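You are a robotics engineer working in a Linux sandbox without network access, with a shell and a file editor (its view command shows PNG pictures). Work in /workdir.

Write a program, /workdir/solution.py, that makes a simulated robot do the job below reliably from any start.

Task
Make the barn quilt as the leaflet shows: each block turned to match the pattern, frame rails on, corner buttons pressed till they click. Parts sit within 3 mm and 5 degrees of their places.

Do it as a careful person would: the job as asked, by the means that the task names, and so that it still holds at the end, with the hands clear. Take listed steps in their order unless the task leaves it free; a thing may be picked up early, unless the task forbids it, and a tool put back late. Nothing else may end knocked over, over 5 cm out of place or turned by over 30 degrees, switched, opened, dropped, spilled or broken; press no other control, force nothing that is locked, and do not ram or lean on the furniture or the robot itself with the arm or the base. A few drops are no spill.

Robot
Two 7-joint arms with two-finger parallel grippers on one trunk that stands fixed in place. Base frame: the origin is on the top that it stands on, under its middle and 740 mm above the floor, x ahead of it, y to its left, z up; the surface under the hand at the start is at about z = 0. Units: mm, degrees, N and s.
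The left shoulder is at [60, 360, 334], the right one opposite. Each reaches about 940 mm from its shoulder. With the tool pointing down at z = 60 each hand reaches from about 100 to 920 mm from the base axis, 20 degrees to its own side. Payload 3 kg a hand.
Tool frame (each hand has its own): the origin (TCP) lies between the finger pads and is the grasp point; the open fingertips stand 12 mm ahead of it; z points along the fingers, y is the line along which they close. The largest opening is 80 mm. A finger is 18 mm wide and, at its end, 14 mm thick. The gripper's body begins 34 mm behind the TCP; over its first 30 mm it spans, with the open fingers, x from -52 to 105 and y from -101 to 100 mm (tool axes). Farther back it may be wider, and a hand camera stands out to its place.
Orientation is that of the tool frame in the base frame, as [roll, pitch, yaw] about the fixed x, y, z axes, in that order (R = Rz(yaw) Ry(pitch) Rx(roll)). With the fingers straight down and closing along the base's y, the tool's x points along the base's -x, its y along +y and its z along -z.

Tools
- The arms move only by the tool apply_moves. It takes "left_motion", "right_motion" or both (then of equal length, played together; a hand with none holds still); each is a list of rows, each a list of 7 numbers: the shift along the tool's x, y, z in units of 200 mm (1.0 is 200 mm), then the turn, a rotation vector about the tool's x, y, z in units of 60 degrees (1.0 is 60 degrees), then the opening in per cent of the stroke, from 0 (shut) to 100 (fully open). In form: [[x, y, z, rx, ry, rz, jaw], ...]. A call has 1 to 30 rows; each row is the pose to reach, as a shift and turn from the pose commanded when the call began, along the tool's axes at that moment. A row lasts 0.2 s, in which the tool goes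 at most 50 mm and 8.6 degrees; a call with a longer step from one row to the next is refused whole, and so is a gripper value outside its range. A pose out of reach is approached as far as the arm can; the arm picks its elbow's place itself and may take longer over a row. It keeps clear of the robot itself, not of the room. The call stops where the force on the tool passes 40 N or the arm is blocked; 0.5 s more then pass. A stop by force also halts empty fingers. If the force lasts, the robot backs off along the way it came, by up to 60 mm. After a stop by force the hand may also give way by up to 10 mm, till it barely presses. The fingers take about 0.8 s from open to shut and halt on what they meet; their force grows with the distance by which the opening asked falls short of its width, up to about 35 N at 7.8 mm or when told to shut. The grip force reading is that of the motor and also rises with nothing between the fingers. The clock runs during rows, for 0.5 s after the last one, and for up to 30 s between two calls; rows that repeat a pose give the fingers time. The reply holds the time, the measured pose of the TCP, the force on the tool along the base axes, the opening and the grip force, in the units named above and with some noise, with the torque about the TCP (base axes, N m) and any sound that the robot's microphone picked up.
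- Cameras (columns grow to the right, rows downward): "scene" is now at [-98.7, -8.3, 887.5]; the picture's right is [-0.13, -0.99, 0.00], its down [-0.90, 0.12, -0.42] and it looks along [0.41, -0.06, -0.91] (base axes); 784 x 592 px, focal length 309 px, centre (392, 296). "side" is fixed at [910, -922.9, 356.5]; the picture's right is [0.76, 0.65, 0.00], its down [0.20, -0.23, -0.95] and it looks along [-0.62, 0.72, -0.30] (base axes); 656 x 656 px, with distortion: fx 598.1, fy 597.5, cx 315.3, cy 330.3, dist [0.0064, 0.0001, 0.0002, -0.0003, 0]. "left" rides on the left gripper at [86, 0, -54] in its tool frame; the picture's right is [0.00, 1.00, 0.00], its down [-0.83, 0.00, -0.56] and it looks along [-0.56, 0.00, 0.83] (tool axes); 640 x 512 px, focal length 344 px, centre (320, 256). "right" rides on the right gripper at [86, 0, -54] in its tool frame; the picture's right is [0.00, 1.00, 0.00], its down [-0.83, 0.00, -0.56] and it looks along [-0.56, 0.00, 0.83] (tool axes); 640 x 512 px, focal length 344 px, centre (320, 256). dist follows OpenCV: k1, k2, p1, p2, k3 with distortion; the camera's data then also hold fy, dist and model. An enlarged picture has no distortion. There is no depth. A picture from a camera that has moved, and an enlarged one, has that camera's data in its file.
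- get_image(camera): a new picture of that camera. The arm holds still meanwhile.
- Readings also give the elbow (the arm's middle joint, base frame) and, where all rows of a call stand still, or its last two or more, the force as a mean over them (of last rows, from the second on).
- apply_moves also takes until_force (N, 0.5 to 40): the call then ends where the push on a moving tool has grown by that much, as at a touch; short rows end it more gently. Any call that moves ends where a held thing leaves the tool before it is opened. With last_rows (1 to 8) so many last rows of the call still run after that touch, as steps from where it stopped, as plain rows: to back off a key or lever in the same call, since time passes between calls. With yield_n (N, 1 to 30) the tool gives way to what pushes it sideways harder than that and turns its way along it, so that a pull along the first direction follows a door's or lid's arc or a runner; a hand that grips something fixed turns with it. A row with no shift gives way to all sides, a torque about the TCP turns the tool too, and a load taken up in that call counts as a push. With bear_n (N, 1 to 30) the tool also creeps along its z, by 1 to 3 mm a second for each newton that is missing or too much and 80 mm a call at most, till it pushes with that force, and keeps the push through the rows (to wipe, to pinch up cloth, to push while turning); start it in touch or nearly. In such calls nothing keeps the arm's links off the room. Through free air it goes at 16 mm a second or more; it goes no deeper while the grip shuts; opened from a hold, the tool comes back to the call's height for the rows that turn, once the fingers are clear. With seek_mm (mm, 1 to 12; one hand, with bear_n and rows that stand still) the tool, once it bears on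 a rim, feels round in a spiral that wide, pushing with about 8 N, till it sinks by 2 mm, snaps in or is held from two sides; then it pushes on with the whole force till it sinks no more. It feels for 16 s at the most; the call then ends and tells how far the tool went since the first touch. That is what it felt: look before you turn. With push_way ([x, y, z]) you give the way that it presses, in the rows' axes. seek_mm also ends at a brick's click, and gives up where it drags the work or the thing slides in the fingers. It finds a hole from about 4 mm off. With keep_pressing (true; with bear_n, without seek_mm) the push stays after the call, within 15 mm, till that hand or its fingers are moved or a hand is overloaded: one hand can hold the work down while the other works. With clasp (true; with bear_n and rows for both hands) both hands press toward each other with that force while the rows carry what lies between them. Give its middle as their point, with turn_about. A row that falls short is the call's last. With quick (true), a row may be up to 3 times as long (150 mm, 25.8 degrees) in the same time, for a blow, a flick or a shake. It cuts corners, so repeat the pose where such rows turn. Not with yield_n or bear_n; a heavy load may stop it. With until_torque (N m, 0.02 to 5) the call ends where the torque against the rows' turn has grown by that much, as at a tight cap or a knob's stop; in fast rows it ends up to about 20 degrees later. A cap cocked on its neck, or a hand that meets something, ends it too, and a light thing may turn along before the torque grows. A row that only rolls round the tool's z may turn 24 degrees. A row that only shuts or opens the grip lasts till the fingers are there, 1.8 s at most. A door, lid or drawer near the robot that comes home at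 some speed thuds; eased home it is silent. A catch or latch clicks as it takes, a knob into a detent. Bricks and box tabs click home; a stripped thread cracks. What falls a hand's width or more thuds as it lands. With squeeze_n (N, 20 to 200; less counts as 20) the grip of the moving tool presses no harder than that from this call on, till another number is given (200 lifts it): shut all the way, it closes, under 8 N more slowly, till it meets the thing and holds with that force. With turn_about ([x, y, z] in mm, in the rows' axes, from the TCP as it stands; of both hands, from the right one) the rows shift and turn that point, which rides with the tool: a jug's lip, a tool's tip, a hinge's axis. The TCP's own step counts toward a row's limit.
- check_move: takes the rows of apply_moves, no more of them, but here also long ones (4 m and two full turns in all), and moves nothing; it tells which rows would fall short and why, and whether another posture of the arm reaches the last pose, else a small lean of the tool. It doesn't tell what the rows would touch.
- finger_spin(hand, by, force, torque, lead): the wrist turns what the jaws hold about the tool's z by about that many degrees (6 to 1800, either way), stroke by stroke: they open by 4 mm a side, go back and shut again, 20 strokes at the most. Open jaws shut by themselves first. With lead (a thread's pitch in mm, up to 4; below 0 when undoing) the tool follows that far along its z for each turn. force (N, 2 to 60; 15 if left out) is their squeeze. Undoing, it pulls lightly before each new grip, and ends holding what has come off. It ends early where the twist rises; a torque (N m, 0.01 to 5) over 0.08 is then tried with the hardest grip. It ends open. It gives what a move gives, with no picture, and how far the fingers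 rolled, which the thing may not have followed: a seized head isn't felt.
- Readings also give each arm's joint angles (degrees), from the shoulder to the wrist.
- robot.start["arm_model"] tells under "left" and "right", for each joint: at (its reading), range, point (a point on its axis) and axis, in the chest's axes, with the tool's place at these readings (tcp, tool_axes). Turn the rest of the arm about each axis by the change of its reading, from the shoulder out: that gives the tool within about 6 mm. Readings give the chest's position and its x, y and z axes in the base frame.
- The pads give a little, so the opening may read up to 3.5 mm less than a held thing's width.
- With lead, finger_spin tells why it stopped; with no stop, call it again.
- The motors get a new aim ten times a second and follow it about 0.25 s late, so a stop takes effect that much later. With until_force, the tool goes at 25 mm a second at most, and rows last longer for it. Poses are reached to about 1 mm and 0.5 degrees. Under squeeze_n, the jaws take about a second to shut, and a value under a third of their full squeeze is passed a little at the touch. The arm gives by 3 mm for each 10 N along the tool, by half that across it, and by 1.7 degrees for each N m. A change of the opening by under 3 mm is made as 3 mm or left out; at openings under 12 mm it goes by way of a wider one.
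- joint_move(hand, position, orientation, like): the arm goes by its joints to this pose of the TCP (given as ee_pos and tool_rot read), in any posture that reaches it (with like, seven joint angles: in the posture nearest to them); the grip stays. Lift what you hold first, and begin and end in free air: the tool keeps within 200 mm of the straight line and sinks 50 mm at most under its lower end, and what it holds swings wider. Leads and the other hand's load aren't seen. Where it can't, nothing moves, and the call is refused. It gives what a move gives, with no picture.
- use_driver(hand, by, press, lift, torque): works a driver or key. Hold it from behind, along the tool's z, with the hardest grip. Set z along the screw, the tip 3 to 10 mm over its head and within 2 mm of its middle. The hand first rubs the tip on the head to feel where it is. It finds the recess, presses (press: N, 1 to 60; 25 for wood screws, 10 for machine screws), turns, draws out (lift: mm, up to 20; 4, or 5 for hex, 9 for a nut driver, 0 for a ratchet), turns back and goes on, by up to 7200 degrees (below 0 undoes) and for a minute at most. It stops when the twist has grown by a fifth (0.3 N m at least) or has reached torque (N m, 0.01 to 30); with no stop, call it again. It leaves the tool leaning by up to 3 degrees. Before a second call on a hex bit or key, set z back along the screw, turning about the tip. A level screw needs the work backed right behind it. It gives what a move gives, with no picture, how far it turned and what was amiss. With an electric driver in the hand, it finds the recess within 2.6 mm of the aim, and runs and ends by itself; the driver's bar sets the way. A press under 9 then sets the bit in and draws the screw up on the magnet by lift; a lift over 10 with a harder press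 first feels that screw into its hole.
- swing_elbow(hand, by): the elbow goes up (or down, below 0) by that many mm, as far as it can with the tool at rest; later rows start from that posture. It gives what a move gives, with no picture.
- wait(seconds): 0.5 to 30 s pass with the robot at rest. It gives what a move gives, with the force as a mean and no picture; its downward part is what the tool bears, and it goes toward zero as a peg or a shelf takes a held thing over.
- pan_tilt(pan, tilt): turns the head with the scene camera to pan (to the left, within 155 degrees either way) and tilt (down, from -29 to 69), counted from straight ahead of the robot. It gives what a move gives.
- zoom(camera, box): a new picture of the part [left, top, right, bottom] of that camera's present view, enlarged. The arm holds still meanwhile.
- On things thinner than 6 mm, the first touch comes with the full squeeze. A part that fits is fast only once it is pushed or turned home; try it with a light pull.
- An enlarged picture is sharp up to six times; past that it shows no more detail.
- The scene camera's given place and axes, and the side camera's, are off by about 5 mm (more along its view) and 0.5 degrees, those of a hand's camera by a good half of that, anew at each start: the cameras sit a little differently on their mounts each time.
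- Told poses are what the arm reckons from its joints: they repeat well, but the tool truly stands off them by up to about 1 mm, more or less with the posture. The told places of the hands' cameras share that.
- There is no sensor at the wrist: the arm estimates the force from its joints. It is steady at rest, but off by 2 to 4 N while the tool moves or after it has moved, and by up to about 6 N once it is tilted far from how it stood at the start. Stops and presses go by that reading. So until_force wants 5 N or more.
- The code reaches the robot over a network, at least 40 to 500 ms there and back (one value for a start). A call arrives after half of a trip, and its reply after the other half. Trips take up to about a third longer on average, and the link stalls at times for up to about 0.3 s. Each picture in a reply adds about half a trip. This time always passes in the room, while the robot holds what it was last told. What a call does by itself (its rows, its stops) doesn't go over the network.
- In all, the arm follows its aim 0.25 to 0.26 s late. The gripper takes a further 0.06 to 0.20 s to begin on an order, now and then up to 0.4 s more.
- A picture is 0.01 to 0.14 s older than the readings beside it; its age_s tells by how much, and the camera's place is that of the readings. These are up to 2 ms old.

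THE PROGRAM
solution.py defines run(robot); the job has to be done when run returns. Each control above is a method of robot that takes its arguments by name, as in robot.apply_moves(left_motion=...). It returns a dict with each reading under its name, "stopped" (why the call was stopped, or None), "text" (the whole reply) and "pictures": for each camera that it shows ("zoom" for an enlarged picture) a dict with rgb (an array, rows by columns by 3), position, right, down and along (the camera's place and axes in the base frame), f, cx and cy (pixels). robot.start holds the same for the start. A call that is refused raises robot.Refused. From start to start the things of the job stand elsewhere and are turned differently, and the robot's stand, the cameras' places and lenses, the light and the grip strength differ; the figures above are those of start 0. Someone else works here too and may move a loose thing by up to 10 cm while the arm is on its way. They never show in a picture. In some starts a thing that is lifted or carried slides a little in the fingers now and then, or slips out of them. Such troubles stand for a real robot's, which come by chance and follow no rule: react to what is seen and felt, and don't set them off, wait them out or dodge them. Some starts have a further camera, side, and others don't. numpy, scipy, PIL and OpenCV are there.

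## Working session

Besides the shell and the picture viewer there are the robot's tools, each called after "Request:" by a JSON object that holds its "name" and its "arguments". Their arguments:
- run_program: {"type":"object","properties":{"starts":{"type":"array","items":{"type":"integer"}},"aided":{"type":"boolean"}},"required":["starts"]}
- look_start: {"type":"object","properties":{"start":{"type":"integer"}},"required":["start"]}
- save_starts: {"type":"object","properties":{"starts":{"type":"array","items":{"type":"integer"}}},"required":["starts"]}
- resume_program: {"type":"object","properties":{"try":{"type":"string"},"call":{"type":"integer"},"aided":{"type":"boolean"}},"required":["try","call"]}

Start 0 reads:
time_s: 0.0
left_ee_pos: [618.2, -7.0, 307.8]
left_tool_rot: [-180.0, 0.0, 179.9]
left_contact_force: [0.0, 0.0, 0.0]
left_moment: [0.0, 0.0, 0.0]
left_width: 80.1
left_grip_force: 0.1
left_joint angles: [33.5, 22.2, -0.1, 91.8, 0.0, 66.0, 33.3]
left_elbow: [223.0, 252.0, 595.1]
right_ee_pos: [362.5, -564.8, 286.2]
right_tool_rot: [180.0, 0.0, 180.0]
right_contact_force: [0.0, 0.0, 0.0]
right_moment: [0.0, 0.0, 0.0]
right_width: 80.1
right_grip_force: 0.0
right_joint angles: [-35.8, -29.3, 1.7, 154.9, 1.0, 54.4, -34.9]
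right_elbow: [-6.0, -309.9, 650.1]
chest position: [-0.1, -0.2, 333.9]
chest axes: [[1.0, -0.0002, 0.0], [0.0002, 1.0, 0.0], [0.0, 0.0, 1.0]]
head pan, tilt: [-7.7, 65.3]
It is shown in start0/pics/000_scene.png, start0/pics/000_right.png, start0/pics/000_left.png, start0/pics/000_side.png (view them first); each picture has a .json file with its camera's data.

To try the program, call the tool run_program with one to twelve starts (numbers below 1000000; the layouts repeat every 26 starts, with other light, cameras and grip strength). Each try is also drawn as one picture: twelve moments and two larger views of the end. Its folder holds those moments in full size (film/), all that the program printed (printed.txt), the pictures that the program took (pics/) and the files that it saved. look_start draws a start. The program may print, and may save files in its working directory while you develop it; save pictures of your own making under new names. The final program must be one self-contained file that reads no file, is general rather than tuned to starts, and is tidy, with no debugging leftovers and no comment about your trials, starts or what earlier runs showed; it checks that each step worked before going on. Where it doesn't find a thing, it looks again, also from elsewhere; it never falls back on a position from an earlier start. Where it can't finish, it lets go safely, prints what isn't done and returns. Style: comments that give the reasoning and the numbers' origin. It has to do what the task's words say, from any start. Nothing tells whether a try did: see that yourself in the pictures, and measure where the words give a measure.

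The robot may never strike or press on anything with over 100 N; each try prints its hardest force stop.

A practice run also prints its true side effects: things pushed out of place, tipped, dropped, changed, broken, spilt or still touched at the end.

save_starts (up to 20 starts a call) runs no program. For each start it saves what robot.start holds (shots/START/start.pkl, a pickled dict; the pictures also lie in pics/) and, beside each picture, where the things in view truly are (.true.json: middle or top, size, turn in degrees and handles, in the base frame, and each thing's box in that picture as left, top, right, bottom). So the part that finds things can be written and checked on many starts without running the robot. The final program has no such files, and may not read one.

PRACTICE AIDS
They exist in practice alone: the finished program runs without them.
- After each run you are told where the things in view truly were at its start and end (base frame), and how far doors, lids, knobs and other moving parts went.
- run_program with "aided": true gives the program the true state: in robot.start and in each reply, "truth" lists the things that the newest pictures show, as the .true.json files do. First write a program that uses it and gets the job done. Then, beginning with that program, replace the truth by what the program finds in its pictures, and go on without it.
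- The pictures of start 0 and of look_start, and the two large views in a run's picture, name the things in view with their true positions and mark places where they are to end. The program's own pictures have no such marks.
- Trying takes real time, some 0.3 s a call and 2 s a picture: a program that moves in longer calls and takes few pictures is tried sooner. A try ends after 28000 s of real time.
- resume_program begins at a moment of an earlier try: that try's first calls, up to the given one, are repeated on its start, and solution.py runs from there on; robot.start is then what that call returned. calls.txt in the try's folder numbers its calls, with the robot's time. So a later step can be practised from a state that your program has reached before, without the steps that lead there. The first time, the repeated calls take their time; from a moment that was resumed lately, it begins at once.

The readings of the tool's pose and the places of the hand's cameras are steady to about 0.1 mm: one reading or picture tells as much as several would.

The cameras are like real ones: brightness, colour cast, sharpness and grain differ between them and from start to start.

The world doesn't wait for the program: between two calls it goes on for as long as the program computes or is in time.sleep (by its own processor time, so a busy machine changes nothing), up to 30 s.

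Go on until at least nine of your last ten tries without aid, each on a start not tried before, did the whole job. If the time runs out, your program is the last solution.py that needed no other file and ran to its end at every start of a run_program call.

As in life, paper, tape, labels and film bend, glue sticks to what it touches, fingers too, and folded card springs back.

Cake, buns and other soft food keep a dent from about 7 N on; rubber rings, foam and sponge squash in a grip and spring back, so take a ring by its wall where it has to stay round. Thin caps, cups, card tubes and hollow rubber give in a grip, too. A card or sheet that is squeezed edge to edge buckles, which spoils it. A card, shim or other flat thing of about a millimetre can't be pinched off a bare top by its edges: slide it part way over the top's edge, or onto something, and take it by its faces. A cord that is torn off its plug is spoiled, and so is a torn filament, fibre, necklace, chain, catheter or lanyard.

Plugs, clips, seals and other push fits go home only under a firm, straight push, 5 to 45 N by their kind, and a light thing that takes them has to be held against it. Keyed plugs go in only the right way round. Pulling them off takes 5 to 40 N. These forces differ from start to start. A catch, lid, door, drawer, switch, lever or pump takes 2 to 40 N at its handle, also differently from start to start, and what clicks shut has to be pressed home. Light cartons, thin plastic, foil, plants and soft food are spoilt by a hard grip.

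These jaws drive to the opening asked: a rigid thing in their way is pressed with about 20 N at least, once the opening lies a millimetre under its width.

```bash
cd /workdir; ls -laR . | head -50; cat start0/pics/*.json; nproc; free -g; python3 -c "import cv2, scipy, numpy; print(cv2.__version__, scipy.__version__, numpy.__version__)"; python3 --version
```

```text
.:
total 16
drwxr-xr-x  4 agent agent 4096 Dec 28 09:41 .
drwxr-xr-x 22 root  root  4096 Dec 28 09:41 ..
drwxr-xr-x  2 agent agent 4096 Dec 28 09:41 pics
drwxr-xr-x  3 agent agent 4096 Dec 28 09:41 start0

./pics:
total 8
drwxr-xr-x 2 agent agent 4096 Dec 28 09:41 .
drwxr-xr-x 4 agent agent 4096 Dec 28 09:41 ..

./start0:
total 12
drwxr-xr-x 3 agent agent 4096 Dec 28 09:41 .
drwxr-xr-x 4 agent agent 4096 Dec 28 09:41 ..
drwxr-xr-x 2 agent agent 4096 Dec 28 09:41 pics

./start0/pics:
total 2216
drwxr-xr-x 2 agent agent   4096 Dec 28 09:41 .
drwxr-xr-x 3 agent agent   4096 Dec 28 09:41 ..
-rw-r--r-- 1 agent agent    192 Jan  1  1970 000_left.json
-rw-r--r-- 1 agent agent 434710 Jan  1  1970 000_left.png
-rw-r--r-- 1 agent agent    191 Jan  1  1970 000_right.json
-rw-r--r-- 1 agent agent 464608 Jan  1  1970 000_right.png
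-rw-r--r-- 1 agent agent    195 Jan  1  1970 000_scene.json
-rw-r--r-- 1 agent agent 744513 Jan  1  1970 000_scene.png
-rw-r--r-- 1 agent agent    271 Jan  1  1970 000_side.json
-rw-r--r-- 1 agent agent 592068 Jan  1  1970 000_side.png
{"position": [531.7, -7.8, 362.7], "right": [0.0009, 1.0, 0.0003], "down": [0.8268, -0.0008, 0.5624], "along": [0.5624, -0.0002, -0.8268], "f": 344.4, "cx": 320.0, "cy": 256.0, "age_s": 0.041}{"position": [276.5, -564.9, 340.3], "right": [0.0001, 1.0, 0.0001], "down": [0.827, -0.0001, 0.5622], "along": [0.5622, 0.0001, -0.827], "f": 344.4, "cx": 320.0, "cy": 256.0, "age_s": 0.051}{"position": [-98.7, -8.3, 887.5], "right": [-0.1345, -0.9909, 0.0], "down": [-0.9003, 0.1222, -0.4177], "along": [0.4139, -0.0562, -0.9086], "f": 309.2, "cx": 392.0, "cy": 296.0, "age_s": 0.027}{"position": [910.0, -922.9, 356.5], "right": [0.7564, 0.6541, 0.0], "down": [0.1963, -0.227, -0.9539], "along": [-0.624, 0.7215, -0.3001], "f": 598.1, "cx": 315.3, "cy": 330.3, "fy": 597.5, "dist": [0.0064, 0.0001, 0.0002, -0.0003, 0], "model": "radial", "age_s": 0.045}2
               total        used        free      shared  buff/cache   available
Mem:               3           0           3           0           0           3
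Swap:              0           0           0
4.12.0 1.16.1 2.3.5
Python 3.13.15
```

View /workdir/start0/pics/000_scene.png

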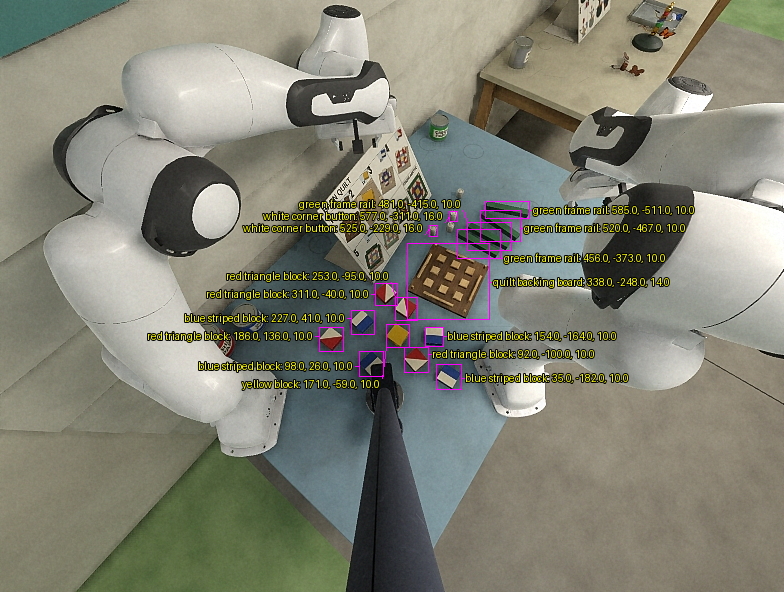

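View /workdir/start0/pics/000_right.png

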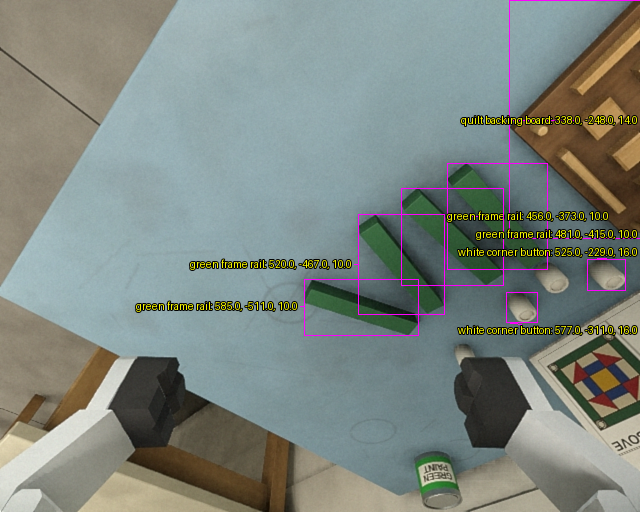

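View /workdir/start0/pics/000_left.png

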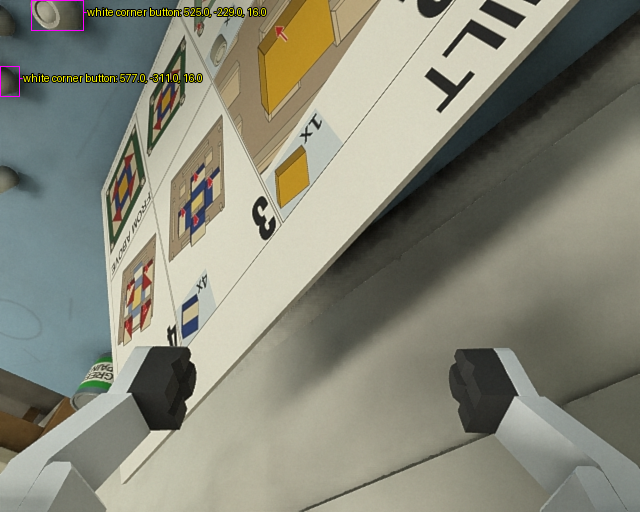

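View /workdir/start0/pics/000_side.png

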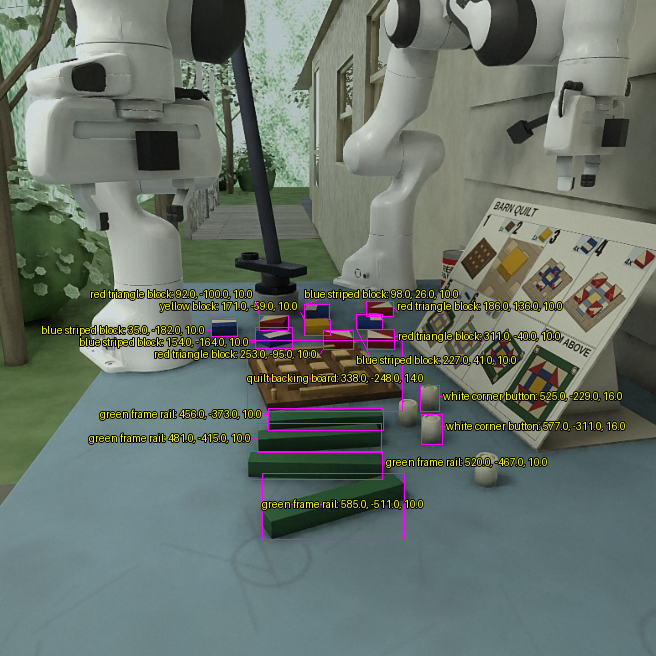

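Request:
{"name": "save_starts", "arguments": {"starts": [0,1,2,3,4,5,6,7,8,9,10,11,12,13,14,15,16,17,18,19]}}

```text
shots/0: start.pkl, pics/000_scene.true.json, pics/000_right.true.json, pics/000_left.true.json, pics/000_side.true.json
shots/1: start.pkl, pics/000_scene.true.json, pics/000_right.true.json, pics/000_left.true.json, pics/000_side.true.json
shots/2: start.pkl, pics/000_scene.true.json, pics/000_right.true.json, pics/000_left.true.json, pics/000_side.true.json
shots/3: start.pkl, pics/000_scene.true.json, pics/000_right.true.json, pics/000_left.true.json, pics/000_side.true.json
shots/4: start.pkl, pics/000_scene.true.json, pics/000_right.true.json, pics/000_left.true.json, pics/000_side.true.json
shots/5: start.pkl, pics/000_scene.true.json, pics/000_right.true.json, pics/000_left.true.json, pics/000_side.true.json
shots/6: start.pkl, pics/000_scene.true.json, pics/000_right.true.json, pics/000_left.true.json, pics/000_side.true.json
shots/7: start.pkl, pics/000_scene.true.json, pics/000_right.true.json, pics/000_left.true.json, pics/000_side.true.json
shots/8: start.pkl, pics/000_scene.true.json, pics/000_right.true.json, pics/000_left.true.json, pics/000_side.true.json
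shots/9: start.pkl, pics/000_scene.true.json, pics/000_right.true.json, pics/000_left.true.json, pics/000_side.true.json
shots/10: start.pkl, pics/000_scene.true.json, pics/000_right.true.json, pics/000_left.true.json, pics/000_side.true.json
shots/11: start.pkl, pics/000_scene.true.json, pics/000_right.true.json, pics/000_left.true.json, pics/000_side.true.json
shots/12: start.pkl, pics/000_scene.true.json, pics/000_right.true.json, pics/000_left.true.json, pics/000_side.true.json
shots/13: start.pkl, pics/000_scene.true.json, pics/000_right.true.json, pics/000_left.true.json, pics/000_side.true.json
shots/14: start.pkl, pics/000_scene.true.json, pics/000_right.true.json, pics/000_left.true.json, pics/000_side.true.json
shots/15: start.pkl, pics/000_scene.true.json, pics/000_right.true.json, pics/000_left.true.json, pics/000_side.true.json
shots/16: start.pkl, pics/000_scene.true.json, pics/000_right.true.json, pics/000_left.true.json, pics/000_side.true.json
shots/17: start.pkl, pics/000_scene.true.json, pics/000_right.true.json, pics/000_left.true.json, pics/000_side.true.json
shots/18: start.pkl, pics/000_scene.true.json, pics/000_right.true.json, pics/000_left.true.json, pics/000_side.true.json
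shots/19: start.pkl, pics/000_scene.true.json, pics/000_right.true.json, pics/000_left.true.json, pics/000_side.true.json
```

Request:
{"name": "save_starts", "arguments": {"starts": [20,21,22,23,24,25,26,27,28,29]}}

```text
shots/20: start.pkl, pics/000_scene.true.json, pics/000_right.true.json, pics/000_left.true.json, pics/000_side.true.json
shots/21: start.pkl, pics/000_scene.true.json, pics/000_right.true.json, pics/000_left.true.json, pics/000_side.true.json
shots/22: start.pkl, pics/000_scene.true.json, pics/000_right.true.json, pics/000_left.true.json, pics/000_side.true.json
shots/23: start.pkl, pics/000_scene.true.json, pics/000_right.true.json, pics/000_left.true.json, pics/000_side.true.json
shots/24: start.pkl, pics/000_scene.true.json, pics/000_right.true.json, pics/000_left.true.json, pics/000_side.true.json
shots/25: start.pkl, pics/000_scene.true.json, pics/000_right.true.json, pics/000_left.true.json, pics/000_side.true.json
shots/26: start.pkl, pics/000_scene.true.json, pics/000_right.true.json, pics/000_left.true.json, pics/000_side.true.json
shots/27: start.pkl, pics/000_scene.true.json, pics/000_right.true.json, pics/000_left.true.json, pics/000_side.true.json
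shots/28: start.pkl, pics/000_scene.true.json, pics/000_right.true.json, pics/000_left.true.json, pics/000_side.true.json
shots/29: start.pkl, pics/000_scene.true.json, pics/000_right.true.json, pics/000_left.true.json, pics/000_side.true.json
```

```bash
cd /workdir; ls -R shots/0; cat shots/0/pics/000_scene.true.json; echo; python3 -c "
import pickle
s=pickle.load(open('shots/0/start.pkl','rb'))
for k,v in s.items():
    if k=='pictures':
        for c,p in v.items(): print(c,{a:(b if a!='rgb' else b.shape) for a,b in p.items()})
    else: print(k,repr(v))
"
```

```text
shots/0:
pics
start.pkl

shots/0/pics:
000_left.json
000_left.png
000_left.true.json
000_right.json
000_right.png
000_right.true.json
000_scene.json
000_scene.png
000_scene.true.json
000_side.json
000_side.png
000_side.true.json
{"time_s": 0.0, "things": [{"name": "quilt backing board", "centre": [338.0, -248.0, 14.0], "size": [200.0, 200.0, 28.0], "yaw": -35.0, "tilt": 0, "foot_top_z": [0.0, 28.0], "box": [407, 243, 489, 319]}, {"name": "yellow block", "centre": [171.0, -59.0, 10.0], "size": [49.0, 49.0, 20.0], "yaw": -43.0, "tilt": 0, "foot_top_z": [0.0, 20.0], "box": [386, 324, 409, 347]}, {"name": "blue striped block", "centre": [154.0, -164.0, 10.0], "size": [49.0, 49.0, 20.0], "yaw": 79.0, "tilt": 0, "foot_top_z": [0.0, 20.0], "box": [425, 327, 443, 346]}, {"name": "blue striped block", "centre": [98.0, 26.0, 10.0], "size": [49.0, 49.0, 20.0], "yaw": -53.0, "tilt": 0, "foot_top_z": [0.0, 20.0], "box": [359, 351, 383, 376]}, {"name": "blue striped block", "centre": [227.0, 41.0, 10.0], "size": [49.0, 49.0, 20.0], "yaw": 130.0, "tilt": 0, "foot_top_z": [0.0, 20.0], "box": [351, 310, 374, 334]}, {"name": "blue striped block", "centre": [35.0, -182.0, 10.0], "size": [49.0, 49.0, 20.0], "yaw": -131.0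, "tilt": 0, "foot_top_z": [0.0, 20.0], "box": [436, 364, 461, 389]}, {"name": "red triangle block", "centre": [186.0, 136.0, 10.0], "size": [49.0, 49.0, 20.0], "yaw": 135.0, "tilt": 0, "foot_top_z": [0.0, 20.0], "box": [319, 327, 343, 351]}, {"name": "red triangle block", "centre": [92.0, -100.0, 10.0], "size": [49.0, 49.0, 20.0], "yaw": -58.0, "tilt": 0, "foot_top_z": [0.0, 20.0], "box": [404, 347, 428, 372]}, {"name": "red triangle block", "centre": [253.0, -95.0, 10.0], "size": [49.0, 49.0, 20.0], "yaw": -133.0, "tilt": 0, "foot_top_z": [0.0, 20.0], "box": [395, 297, 417, 320]}, {"name": "red triangle block", "centre": [311.0, -40.0, 10.0], "size": [49.0, 49.0, 20.0], "yaw": 36.0, "tilt": 0, "foot_top_z": [0.0, 20.0], "box": [375, 283, 397, 305]}, {"name": "green frame rail", "centre": [456.0, -373.0, 10.0], "size": [149.0, 24.0, 20.0], "yaw": 47.0, "tilt": 0, "foot_top_z": [0.0, 20.0], "box": [457, 229, 500, 258]}, {"name": "green frame rail", "centre": [481.0, -415.0, 10.0], "size": [149.0, 24.0, 20.0], "yaw": 48.0, "tilt": 0, "foot_top_z": [0.0, 20.0], "box": [467, 222, 511, 250]}, {"name": "green frame rail", "centre": [520.0, -467.0, 10.0], "size": [149.0, 24.0, 20.0], "yaw": 39.0, "tilt": 0, "foot_top_z": [0.0, 20.0], "box": [480, 210, 520, 241]}, {"name": "green frame rail", "centre": [585.0, -511.0, 10.0], "size": [149.0, 24.0, 20.0], "yaw": 67.0, "tilt": 0, "foot_top_z": [0.0, 20.0], "box": [485, 201, 529, 218]}, {"name": "white corner button", "centre": [525.0, -229.0, 16.0], "size": [24.0, 24.0, 31.0], "yaw": -39.0, "tilt": 0, "foot_top_z": [0.0, 31.0], "box": [429, 225, 437, 236]}, {"name": "white corner button", "centre": [577.0, -311.0, 16.0], "size": [24.0, 24.0, 31.0], "yaw": -40.0, "tilt": 0, "foot_top_z": [0.0, 31.0], "box": [449, 211, 457, 221]}]}
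stopped None
text 'time_s: 0.0\nleft_ee_pos: [618.2, -7.0, 307.8]\nleft_tool_rot: [-180.0, 0.0, 179.9]\nleft_contact_force: [0.0, 0.0, 0.0]\nleft_moment: [0.0, 0.0, 0.0]\nleft_width: 80.1\nleft_grip_force: 0.1\nleft_joint angles: [33.5, 22.2, -0.1, 91.8, 0.0, 66.0, 33.3]\nleft_elbow: [223.0, 252.0, 595.1]\nright_ee_pos: [362.5, -564.8, 286.2]\nright_tool_rot: [180.0, 0.0, 180.0]\nright_contact_force: [0.0, 0.0, 0.0]\nright_moment: [0.0, 0.0, 0.0]\nright_width: 80.1\nright_grip_force: 0.0\nright_joint angles: [-35.8, -29.3, 1.7, 154.9, 1.0, 54.4, -34.9]\nright_elbow: [-6.0, -309.9, 650.1]\nchest position: [-0.1, -0.2, 333.9]\nchest axes: [[1.0, -0.0002, 0.0], [0.0002, 1.0, 0.0], [0.0, 0.0, 1.0]]\nhead pan, tilt: [-7.7, 65.3]'
time_s 0.0
left_ee_pos [618.2, -7.0, 307.8]
left_tool_rot [-180.0, 0.0, 179.9]
left_contact_force [0.0, 0.0, 0.0]
left_moment [0.0, 0.0, 0.0]
left_width 80.1
left_grip_force 0.1
left_joint angles [33.5, 22.2, -0.1, 91.8, 0.0, 66.0, 33.3]
left_elbow [223.0, 252.0, 595.1]
right_ee_pos [362.5, -564.8, 286.2]
right_tool_rot [180.0, 0.0, 180.0]
right_contact_force [0.0, 0.0, 0.0]
right_moment [0.0, 0.0, 0.0]
right_width 80.1
right_grip_force 0.0
right_joint angles [-35.8, -29.3, 1.7, 154.9, 1.0, 54.4, -34.9]
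right_elbow [-6.0, -309.9, 650.1]
chest position [-0.1, -0.2, 333.9]
chest axes [[1.0, -0.0002, 0.0], [0.0002, 1.0, 0.0], [0.0, 0.0, 1.0]]
head pan, tilt [-7.7, 65.3]
scene {'position': array([-98.7,  -8.3, 887.5]), 'right': array([-0.1345, -0.9909,  0.    ]), 'down': array([-0.9003,  0.1222, -0.4177]), 'along': array([ 0.4139, -0.0562, -0.9086]), 'f': 309.2, 'cx': 392.0, 'cy': 296.0, 'age_s': 0.027, 'rgb': (592, 784, 3)}
right {'position': array([ 276.5, -564.9,  340.3]), 'right': array([1.e-04, 1.e+00, 1.e-04]), 'down': array([ 8.270e-01, -1.000e-04,  5.622e-01]), 'along': array([ 5.622e-01,  1.000e-04, -8.270e-01]), 'f': 344.4, 'cx': 320.0, 'cy': 256.0, 'age_s': 0.051, 'rgb': (512, 640, 3)}
left {'position': array([531.7,  -7.8, 362.7]), 'right': array([9.e-04, 1.e+00, 3.e-04]), 'down': array([ 8.268e-01, -8.000e-04,  5.624e-01]), 'along': array([ 5.624e-01, -2.000e-04, -8.268e-01]), 'f': 344.4, 'cx': 320.0, 'cy': 256.0, 'age_s': 0.041, 'rgb': (512, 640, 3)}
side {'position': array([ 910. , -922.9,  356.5]), 'right': array([0.7564, 0.6541, 0.    ]), 'down': array([ 0.1963, -0.227 , -0.9539]), 'along': array([-0.624 ,  0.7215, -0.3001]), 'f': 598.1, 'cx': 315.3, 'cy': 330.3, 'fy': 597.5, 'dist': array([ 0.0064,  0.0001,  0.0002, -0.0003,  0.    ]), 'model': 'radial', 'age_s': 0.045, 'rgb': (656, 656, 3)}
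arm_model {'left': {'at': [33.46, 22.2, -0.15, 91.79, 0.05, 66.03, 33.26], 'range': [[-164.0, 164.0], [-99.0, 99.0], [-164.0, 164.0], [6.0, 174.0], [-164.0, 164.0], [-33.0, 179.0], [-209.0, 119.0]], 'point': [[60.0, 360.0, 0.0], [60.0, 360.0, 0.0], [159.6, 294.2, 292.6], [223.4, 252.3, 261.5], [544.7, 41.2, 180.7], [544.7, 41.2, 180.7], [618.2, -7.1, 73.7]], 'axis': [[0.0, 0.0, -1.0], [0.5513, 0.8343, 0.0], [-0.3152, 0.2083, -0.9259], [0.5493, 0.8356, 0.001], [-0.7637, 0.5016, 0.4065], [0.549, 0.8358, 0.0002], [0.0001, -0.0004, 1.0]], 'slides': [False, False, False, False, False, False, False], 'tcp': [618.2, -7.1, -26.3], 'tool_axes': [[-1.0, 0.0008, 0.0001], [0.0008, 1.0, 0.0004], [-0.0001, 0.0004, -1.0]]}, 'right': {'at': [-35.76, -29.28, 1.68, 154.92, 0.99, 54.39, -34.88], 'range': [[-164.0, 164.0], [-99.0, 99.0], [-164.0, 164.0], [6.0, 174.0], [-164.0, 164.0], [-33.0, 179.0], [-209.0, 119.0]], 'point': [[60.0, -360.0, 0.0], [60.0, -360.0, 0.0], [-65.4, -269.7, 275.7], [-5.6, -309.8, 316.0], [290.6, -514.5, 159.3], [290.6, -514.5, 159.3], [362.8, -564.8, 52.2]], 'axis': [[0.0, 0.0, 1.0], [0.5843, 0.8115, 0.0], [-0.3969, 0.2858, 0.8722], [0.5633, 0.8261, -0.0143], [0.6667, -0.4647, -0.5827], [0.5717, 0.8205, -0.0002], [-0.0005, 0.0001, -1.0]], 'slides': [False, False, False, False, False, False, False], 'tcp': [362.7, -564.8, -47.8], 'tool_axes': [[-1.0, -0.0001, 0.0005], [-0.0001, 1.0, 0.0001], [-0.0005, 0.0001, -1.0]]}}
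```

```bash
cd /workdir; mkdir -p dev; cat > dev/mont.py <<'E'
import pickle, numpy as np, cv2, sys
for part,rng in enumerate([range(0,6),range(6,12),range(12,18),range(18,26)]):
    ims=[]
    for i in rng:
        s=pickle.load(open(f'shots/{i}/start.pkl','rb'))
        im=s['pictures']['scene']['rgb'][:,:,::-1].copy()
        im=cv2.resize(im,(660,498),interpolation=cv2.INTER_AREA)
        cv2.putText(im,str(i),(10,30),0,1,(0,0,255),2)
        ims.append(im)
    while len(ims)%3: ims.append(ims[0]*0)
    cv2.imwrite(f'dev/m{part}.png',np.vstack([np.hstack(ims[k:k+3]) for k in range(0,len(ims),3)]))
E
python3 dev/mont.py; python3 - <<'E'
import pickle,json
for i in range(30):
    s=pickle.load(open(f'/workdir/shots/{i}/start.pkl','rb'))
    th={}
    for c in s['pictures']:
        for t in json.load(open(f'/workdir/shots/{i}/pics/000_{c}.true.json'))['things']:
            th[(t['name'],tuple(t['centre']))]=t
    from collections import Counter
    b=[t for t in th.values() if 'board' in t['name']]
    print(i,list(s['pictures']),s['left_ee_pos'],s['right_ee_pos'],s['head pan, tilt'],s['chest position'],[(x['centre'],x['yaw'],x['size']) for x in b])
    print('    ',dict(Counter((t['name'],tuple(t['size'])) for t in th.values())))
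E
```

```text
0 ['scene', 'right', 'left', 'side'] [618.2, -7.0, 307.8] [362.5, -564.8, 286.2] [-7.7, 65.3] [-0.1, -0.2, 333.9] [([338.0, -248.0, 14.0], -35.0, [200.0, 200.0, 28.0])]
     {('quilt backing board', (200.0, 200.0, 28.0)): 1, ('yellow block', (49.0, 49.0, 20.0)): 1, ('blue striped block', (49.0, 49.0, 20.0)): 4, ('red triangle block', (49.0, 49.0, 20.0)): 4, ('green frame rail', (149.0, 24.0, 20.0)): 4, ('white corner button', (24.0, 24.0, 31.0)): 2}
1 ['scene', 'right', 'left', 'side'] [484.3, -27.8, 324.8] [378.8, -460.8, 253.8] [-40.3, 63.7] [-0.0, 0.1, 334.1] [([367.0, -204.0, 14.0], -39.0, [200.0, 200.0, 28.0])]
     {('quilt backing board', (200.0, 200.0, 28.0)): 1, ('yellow block', (49.0, 49.0, 20.0)): 1, ('blue striped block', (49.0, 49.0, 20.0)): 4, ('red triangle block', (49.0, 49.0, 20.0)): 4, ('green frame rail', (149.0, 24.0, 20.0)): 4, ('white corner button', (24.0, 24.0, 31.0)): 2}
2 ['scene', 'right', 'left', 'side'] [484.8, -22.3, 311.7] [311.1, -420.8, 328.7] [-26.1, 65.7] [-0.0, -0.1, 333.8] [([246.0, -206.0, 14.0], -70.0, [200.0, 200.0, 28.0])]
     {('quilt backing board', (200.0, 200.0, 28.0)): 1, ('yellow block', (49.0, 49.0, 20.0)): 1, ('blue striped block', (49.0, 49.0, 20.0)): 4, ('red triangle block', (49.0, 49.0, 20.0)): 4, ('green frame rail', (149.0, 24.0, 20.0)): 4, ('white corner button', (24.0, 24.0, 31.0)): 2}
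3 ['scene', 'right', 'left', 'side'] [655.5, 13.6, 314.7] [427.6, -518.2, 335.7] [-15.0, 67.7] [-0.1, -0.0, 333.9] [([249.0, -124.0, 14.0], -94.0, [200.0, 200.0, 28.0])]
     {('quilt backing board', (200.0, 200.0, 28.0)): 1, ('yellow block', (49.0, 49.0, 20.0)): 1, ('blue striped block', (49.0, 49.0, 20.0)): 4, ('red triangle block', (49.0, 49.0, 20.0)): 4, ('green frame rail', (149.0, 24.0, 20.0)): 4, ('white corner button', (24.0, 24.0, 31.0)): 2}
4 ['scene', 'right', 'left', 'side'] [581.3, 62.4, 249.8] [418.7, -380.7, 296.5] [-6.9, 65.7] [0.0, 0.2, 334.0] [([240.0, -89.0, 14.0], -93.0, [200.0, 200.0, 28.0])]
     {('quilt backing board', (200.0, 200.0, 28.0)): 1, ('yellow block', (49.0, 49.0, 20.0)): 1, ('blue striped block', (49.0, 49.0, 20.0)): 4, ('red triangle block', (49.0, 49.0, 20.0)): 4, ('green frame rail', (149.0, 24.0, 20.0)): 4, ('white corner button', (24.0, 24.0, 31.0)): 2}
5 ['scene', 'right', 'left', 'side'] [585.3, -90.7, 261.0] [356.5, -505.6, 331.2] [-11.9, 64.8] [-0.0, 0.1, 334.1] [([301.0, -247.0, 14.0], -46.0, [200.0, 200.0, 28.0])]
     {('quilt backing board', (200.0, 200.0, 28.0)): 1, ('yellow block', (49.0, 49.0, 20.0)): 1, ('blue striped block', (49.0, 49.0, 20.0)): 4, ('red triangle block', (49.0, 49.0, 20.0)): 4, ('green frame rail', (149.0, 24.0, 20.0)): 4, ('white corner button', (24.0, 24.0, 31.0)): 2}
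6 ['scene', 'right', 'left', 'side'] [482.8, -50.7, 238.6] [349.4, -453.6, 344.5] [-19.9, 65.4] [0.0, -0.1, 334.0] [([256.0, -210.0, 14.0], -88.0, [200.0, 200.0, 28.0])]
     {('quilt backing board', (200.0, 200.0, 28.0)): 1, ('yellow block', (49.0, 49.0, 20.0)): 1, ('blue striped block', (49.0, 49.0, 20.0)): 4, ('red triangle block', (49.0, 49.0, 20.0)): 4, ('green frame rail', (149.0, 24.0, 20.0)): 4, ('white corner button', (24.0, 24.0, 31.0)): 2}
7 ['scene', 'right', 'left', 'side'] [554.3, 79.6, 320.9] [479.1, -470.8, 301.5] [-15.1, 60.4] [-0.0, 0.0, 334.1] [([294.0, -103.0, 14.0], -81.0, [200.0, 200.0, 28.0])]
     {('quilt backing board', (200.0, 200.0, 28.0)): 1, ('yellow block', (49.0, 49.0, 20.0)): 1, ('blue striped block', (49.0, 49.0, 20.0)): 4, ('red triangle block', (49.0, 49.0, 20.0)): 4, ('green frame rail', (149.0, 24.0, 20.0)): 4, ('white corner button', (24.0, 24.0, 31.0)): 2}
8 ['scene', 'right', 'left', 'side'] [537.4, -30.3, 279.6] [400.2, -511.1, 317.4] [-22.0, 65.5] [-0.1, -0.2, 334.0] [([300.0, -243.0, 14.0], -43.0, [200.0, 200.0, 28.0])]
     {('quilt backing board', (200.0, 200.0, 28.0)): 1, ('yellow block', (49.0, 49.0, 20.0)): 1, ('blue striped block', (49.0, 49.0, 20.0)): 4, ('red triangle block', (49.0, 49.0, 20.0)): 4, ('green frame rail', (149.0, 24.0, 20.0)): 4, ('white corner button', (24.0, 24.0, 31.0)): 2}
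9 ['scene', 'right', 'left', 'side'] [538.2, -81.8, 318.7] [391.8, -545.7, 316.3] [-26.7, 64.2] [-0.0, -0.1, 333.9] [([367.0, -203.0, 14.0], -40.0, [200.0, 200.0, 28.0])]
     {('quilt backing board', (200.0, 200.0, 28.0)): 1, ('yellow block', (49.0, 49.0, 20.0)): 1, ('blue striped block', (49.0, 49.0, 20.0)): 4, ('red triangle block', (49.0, 49.0, 20.0)): 4, ('green frame rail', (149.0, 24.0, 20.0)): 4, ('white corner button', (24.0, 24.0, 31.0)): 2}
10 ['scene', 'right', 'left', 'side'] [585.6, -70.9, 348.2] [435.8, -511.3, 333.5] [-19.2, 64.5] [0.0, 0.1, 334.0] [([240.0, -201.0, 14.0], -79.0, [200.0, 200.0, 28.0])]
     {('quilt backing board', (200.0, 200.0, 28.0)): 1, ('yellow block', (49.0, 49.0, 20.0)): 1, ('blue striped block', (49.0, 49.0, 20.0)): 4, ('red triangle block', (49.0, 49.0, 20.0)): 4, ('green frame rail', (149.0, 24.0, 20.0)): 4, ('white corner button', (24.0, 24.0, 31.0)): 2}
11 ['scene', 'right', 'left', 'side'] [586.4, -87.6, 261.2] [303.9, -424.2, 336.1] [-23.6, 66.8] [0.1, -0.1, 333.9] [([260.0, -252.0, 14.0], -79.0, [200.0, 200.0, 28.0])]
     {('quilt backing board', (200.0, 200.0, 28.0)): 1, ('yellow block', (49.0, 49.0, 20.0)): 1, ('blue striped block', (49.0, 49.0, 20.0)): 4, ('red triangle block', (49.0, 49.0, 20.0)): 4, ('green frame rail', (149.0, 24.0, 20.0)): 4, ('white corner button', (24.0, 24.0, 31.0)): 2}
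12 ['scene', 'right', 'left', 'side'] [484.7, -22.8, 346.1] [440.1, -479.3, 347.5] [-16.7, 63.8] [-0.2, 0.0, 333.9] [([311.0, -252.0, 14.0], -27.0, [200.0, 200.0, 28.0])]
     {('quilt backing board', (200.0, 200.0, 28.0)): 1, ('yellow block', (49.0, 49.0, 20.0)): 1, ('blue striped block', (49.0, 49.0, 20.0)): 4, ('red triangle block', (49.0, 49.0, 20.0)): 4, ('green frame rail', (149.0, 24.0, 20.0)): 4, ('white corner button', (24.0, 24.0, 31.0)): 2}
13 ['scene', 'right', 'left', 'side'] [511.7, -92.3, 348.3] [383.1, -512.4, 257.8] [-25.5, 63.4] [0.0, 0.1, 334.2] [([303.0, -254.0, 14.0], -48.0, [200.0, 200.0, 28.0])]
     {('quilt backing board', (200.0, 200.0, 28.0)): 1, ('yellow block', (49.0, 49.0, 20.0)): 1, ('blue striped block', (49.0, 49.0, 20.0)): 4, ('red triangle block', (49.0, 49.0, 20.0)): 4, ('green frame rail', (149.0, 24.0, 20.0)): 4, ('white corner button', (24.0, 24.0, 31.0)): 2}
14 ['scene', 'right', 'left', 'side'] [559.7, -27.8, 278.9] [448.0, -499.8, 307.9] [-11.1, 67.4] [0.1, 0.0, 333.9] [([365.0, -203.0, 14.0], -51.0, [200.0, 200.0, 28.0])]
     {('quilt backing board', (200.0, 200.0, 28.0)): 1, ('yellow block', (49.0, 49.0, 20.0)): 1, ('blue striped block', (49.0, 49.0, 20.0)): 4, ('red triangle block', (49.0, 49.0, 20.0)): 4, ('green frame rail', (149.0, 24.0, 20.0)): 4, ('white corner button', (24.0, 24.0, 31.0)): 2}
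15 ['scene', 'right', 'left', 'side'] [590.1, -18.6, 317.6] [426.3, -519.9, 347.4] [-41.1, 68.2] [-0.1, 0.1, 334.1] [([283.0, -251.0, 14.0], -111.0, [200.0, 200.0, 28.0])]
     {('quilt backing board', (200.0, 200.0, 28.0)): 1, ('yellow block', (49.0, 49.0, 20.0)): 1, ('blue striped block', (49.0, 49.0, 20.0)): 4, ('red triangle block', (49.0, 49.0, 20.0)): 4, ('green frame rail', (149.0, 24.0, 20.0)): 4, ('white corner button', (24.0, 24.0, 31.0)): 2}
16 ['scene', 'right', 'left', 'side'] [544.8, -95.7, 250.5] [448.0, -455.6, 315.4] [-28.9, 60.2] [0.0, 0.0, 334.1] [([377.0, -220.0, 14.0], -35.0, [200.0, 200.0, 28.0])]
     {('quilt backing board', (200.0, 200.0, 28.0)): 1, ('yellow block', (49.0, 49.0, 20.0)): 1, ('blue striped block', (49.0, 49.0, 20.0)): 4, ('red triangle block', (49.0, 49.0, 20.0)): 4, ('green frame rail', (149.0, 24.0, 20.0)): 4, ('white corner button', (24.0, 24.0, 31.0)): 2}
17 ['scene', 'right', 'left', 'side'] [558.6, -48.8, 337.7] [459.7, -489.9, 296.6] [-9.1, 66.2] [0.2, -0.2, 333.9] [([241.0, -108.0, 14.0], -71.0, [200.0, 200.0, 28.0])]
     {('quilt backing board', (200.0, 200.0, 28.0)): 1, ('yellow block', (49.0, 49.0, 20.0)): 1, ('blue striped block', (49.0, 49.0, 20.0)): 4, ('red triangle block', (49.0, 49.0, 20.0)): 4, ('green frame rail', (149.0, 24.0, 20.0)): 4, ('white corner button', (24.0, 24.0, 31.0)): 2}
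18 ['scene', 'right', 'left', 'side'] [555.7, 67.0, 283.2] [492.2, -492.5, 269.6] [-19.2, 63.3] [0.1, 0.1, 333.8] [([274.0, -87.0, 14.0], -92.0, [200.0, 200.0, 28.0])]
     {('quilt backing board', (200.0, 200.0, 28.0)): 1, ('yellow block', (49.0, 49.0, 20.0)): 1, ('blue striped block', (49.0, 49.0, 20.0)): 4, ('red triangle block', (49.0, 49.0, 20.0)): 4, ('green frame rail', (149.0, 24.0, 20.0)): 4, ('white corner button', (24.0, 24.0, 31.0)): 2}
19 ['scene', 'right', 'left', 'side'] [534.3, -37.7, 262.5] [364.8, -518.8, 343.8] [-17.5, 65.6] [0.0, -0.1, 334.0] [([302.0, -254.0, 14.0], -48.0, [200.0, 200.0, 28.0])]
     {('quilt backing board', (200.0, 200.0, 28.0)): 1, ('yellow block', (49.0, 49.0, 20.0)): 1, ('blue striped block', (49.0, 49.0, 20.0)): 4, ('red triangle block', (49.0, 49.0, 20.0)): 4, ('green frame rail', (149.0, 24.0, 20.0)): 4, ('white corner button', (24.0, 24.0, 31.0)): 2}
20 ['scene', 'right', 'left', 'side'] [619.3, -9.7, 280.0] [420.9, -439.8, 281.5] [-14.8, 63.7] [0.0, 0.0, 334.0] [([379.0, -204.0, 14.0], -41.0, [200.0, 200.0, 28.0])]
     {('quilt backing board', (200.0, 200.0, 28.0)): 1, ('yellow block', (49.0, 49.0, 20.0)): 1, ('blue striped block', (49.0, 49.0, 20.0)): 4, ('red triangle block', (49.0, 49.0, 20.0)): 4, ('green frame rail', (149.0, 24.0, 20.0)): 4, ('white corner button', (24.0, 24.0, 31.0)): 2}
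21 ['scene', 'right', 'left', 'side'] [590.3, -99.9, 337.0] [573.1, -359.4, 240.7] [-34.5, 66.2] [-0.0, -0.0, 334.2] [([247.0, -268.0, 14.0], -100.0, [200.0, 200.0, 28.0])]
     {('quilt backing board', (200.0, 200.0, 28.0)): 1, ('yellow block', (49.0, 49.0, 20.0)): 1, ('blue striped block', (49.0, 49.0, 20.0)): 4, ('red triangle block', (49.0, 49.0, 20.0)): 4, ('green frame rail', (149.0, 24.0, 20.0)): 4, ('white corner button', (24.0, 24.0, 31.0)): 2}
22 ['scene', 'right', 'left', 'side'] [623.2, -29.8, 297.8] [454.7, -494.4, 306.9] [-28.9, 65.3] [0.1, -0.0, 334.0] [([296.0, -255.0, 14.0], -100.0, [200.0, 200.0, 28.0])]
     {('quilt backing board', (200.0, 200.0, 28.0)): 1, ('yellow block', (49.0, 49.0, 20.0)): 1, ('blue striped block', (49.0, 49.0, 20.0)): 4, ('red triangle block', (49.0, 49.0, 20.0)): 4, ('green frame rail', (149.0, 24.0, 20.0)): 4, ('white corner button', (24.0, 24.0, 31.0)): 2}
23 ['scene', 'right', 'left', 'side'] [555.3, -64.6, 323.2] [409.9, -484.3, 298.4] [-15.8, 65.2] [0.0, -0.0, 334.0] [([313.0, -248.0, 14.0], -29.0, [200.0, 200.0, 28.0])]
     {('quilt backing board', (200.0, 200.0, 28.0)): 1, ('yellow block', (49.0, 49.0, 20.0)): 1, ('blue striped block', (49.0, 49.0, 20.0)): 4, ('red triangle block', (49.0, 49.0, 20.0)): 4, ('green frame rail', (149.0, 24.0, 20.0)): 4, ('white corner button', (24.0, 24.0, 31.0)): 2}
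24 ['scene', 'right', 'left', 'side'] [586.7, -40.9, 264.6] [372.2, -449.2, 300.9] [-22.1, 65.5] [-0.0, -0.1, 334.0] [([258.0, -211.0, 14.0], -101.0, [200.0, 200.0, 28.0])]
     {('quilt backing board', (200.0, 200.0, 28.0)): 1, ('yellow block', (49.0, 49.0, 20.0)): 1, ('blue striped block', (49.0, 49.0, 20.0)): 4, ('red triangle block', (49.0, 49.0, 20.0)): 4, ('green frame rail', (149.0, 24.0, 20.0)): 4, ('white corner button', (24.0, 24.0, 31.0)): 2}
25 ['scene', 'right', 'left', 'side'] [479.4, -72.7, 346.4] [342.1, -526.2, 266.0] [-11.5, 63.8] [0.0, -0.0, 334.1] [([333.0, -271.0, 14.0], -43.0, [200.0, 200.0, 28.0])]
     {('quilt backing board', (200.0, 200.0, 28.0)): 1, ('yellow block', (49.0, 49.0, 20.0)): 1, ('blue striped block', (49.0, 49.0, 20.0)): 4, ('red triangle block', (49.0, 49.0, 20.0)): 4, ('green frame rail', (149.0, 24.0, 20.0)): 4, ('white corner button', (24.0, 24.0, 31.0)): 2}
26 ['scene', 'right', 'left', 'side'] [544.6, -101.8, 341.6] [473.9, -506.1, 348.1] [-17.0, 63.0] [0.1, 0.1, 334.0] [([338.0, -248.0, 14.0], -35.0, [200.0, 200.0, 28.0])]
     {('quilt backing board', (200.0, 200.0, 28.0)): 1, ('yellow block', (49.0, 49.0, 20.0)): 1, ('blue striped block', (49.0, 49.0, 20.0)): 4, ('red triangle block', (49.0, 49.0, 20.0)): 4, ('green frame rail', (149.0, 24.0, 20.0)): 4, ('white corner button', (24.0, 24.0, 31.0)): 2}
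27 ['scene', 'right', 'left', 'side'] [558.6, -72.1, 259.8] [390.5, -546.3, 270.4] [-11.6, 64.7] [-0.1, -0.0, 333.9] [([367.0, -204.0, 14.0], -39.0, [200.0, 200.0, 28.0])]
     {('quilt backing board', (200.0, 200.0, 28.0)): 1, ('yellow block', (49.0, 49.0, 20.0)): 1, ('blue striped block', (49.0, 49.0, 20.0)): 4, ('red triangle block', (49.0, 49.0, 20.0)): 4, ('green frame rail', (149.0, 24.0, 20.0)): 4, ('white corner button', (24.0, 24.0, 31.0)): 2}
28 ['scene', 'right', 'left', 'side'] [560.4, -33.6, 285.9] [455.2, -494.8, 304.6] [-27.2, 63.3] [0.0, 0.1, 333.9] [([246.0, -206.0, 14.0], -70.0, [200.0, 200.0, 28.0])]
     {('quilt backing board', (200.0, 200.0, 28.0)): 1, ('yellow block', (49.0, 49.0, 20.0)): 1, ('blue striped block', (49.0, 49.0, 20.0)): 4, ('red triangle block', (49.0, 49.0, 20.0)): 4, ('green frame rail', (149.0, 24.0, 20.0)): 4, ('white corner button', (24.0, 24.0, 31.0)): 2}
29 ['scene', 'right', 'left', 'side'] [579.3, -6.6, 328.4] [499.3, -459.6, 289.4] [-8.0, 66.8] [0.1, 0.0, 334.1] [([249.0, -124.0, 14.0], -94.0, [200.0, 200.0, 28.0])]
     {('quilt backing board', (200.0, 200.0, 28.0)): 1, ('yellow block', (49.0, 49.0, 20.0)): 1, ('blue striped block', (49.0, 49.0, 20.0)): 4, ('red triangle block', (49.0, 49.0, 20.0)): 4, ('green frame rail', (149.0, 24.0, 20.0)): 4, ('white corner button', (24.0, 24.0, 31.0)): 2}
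```

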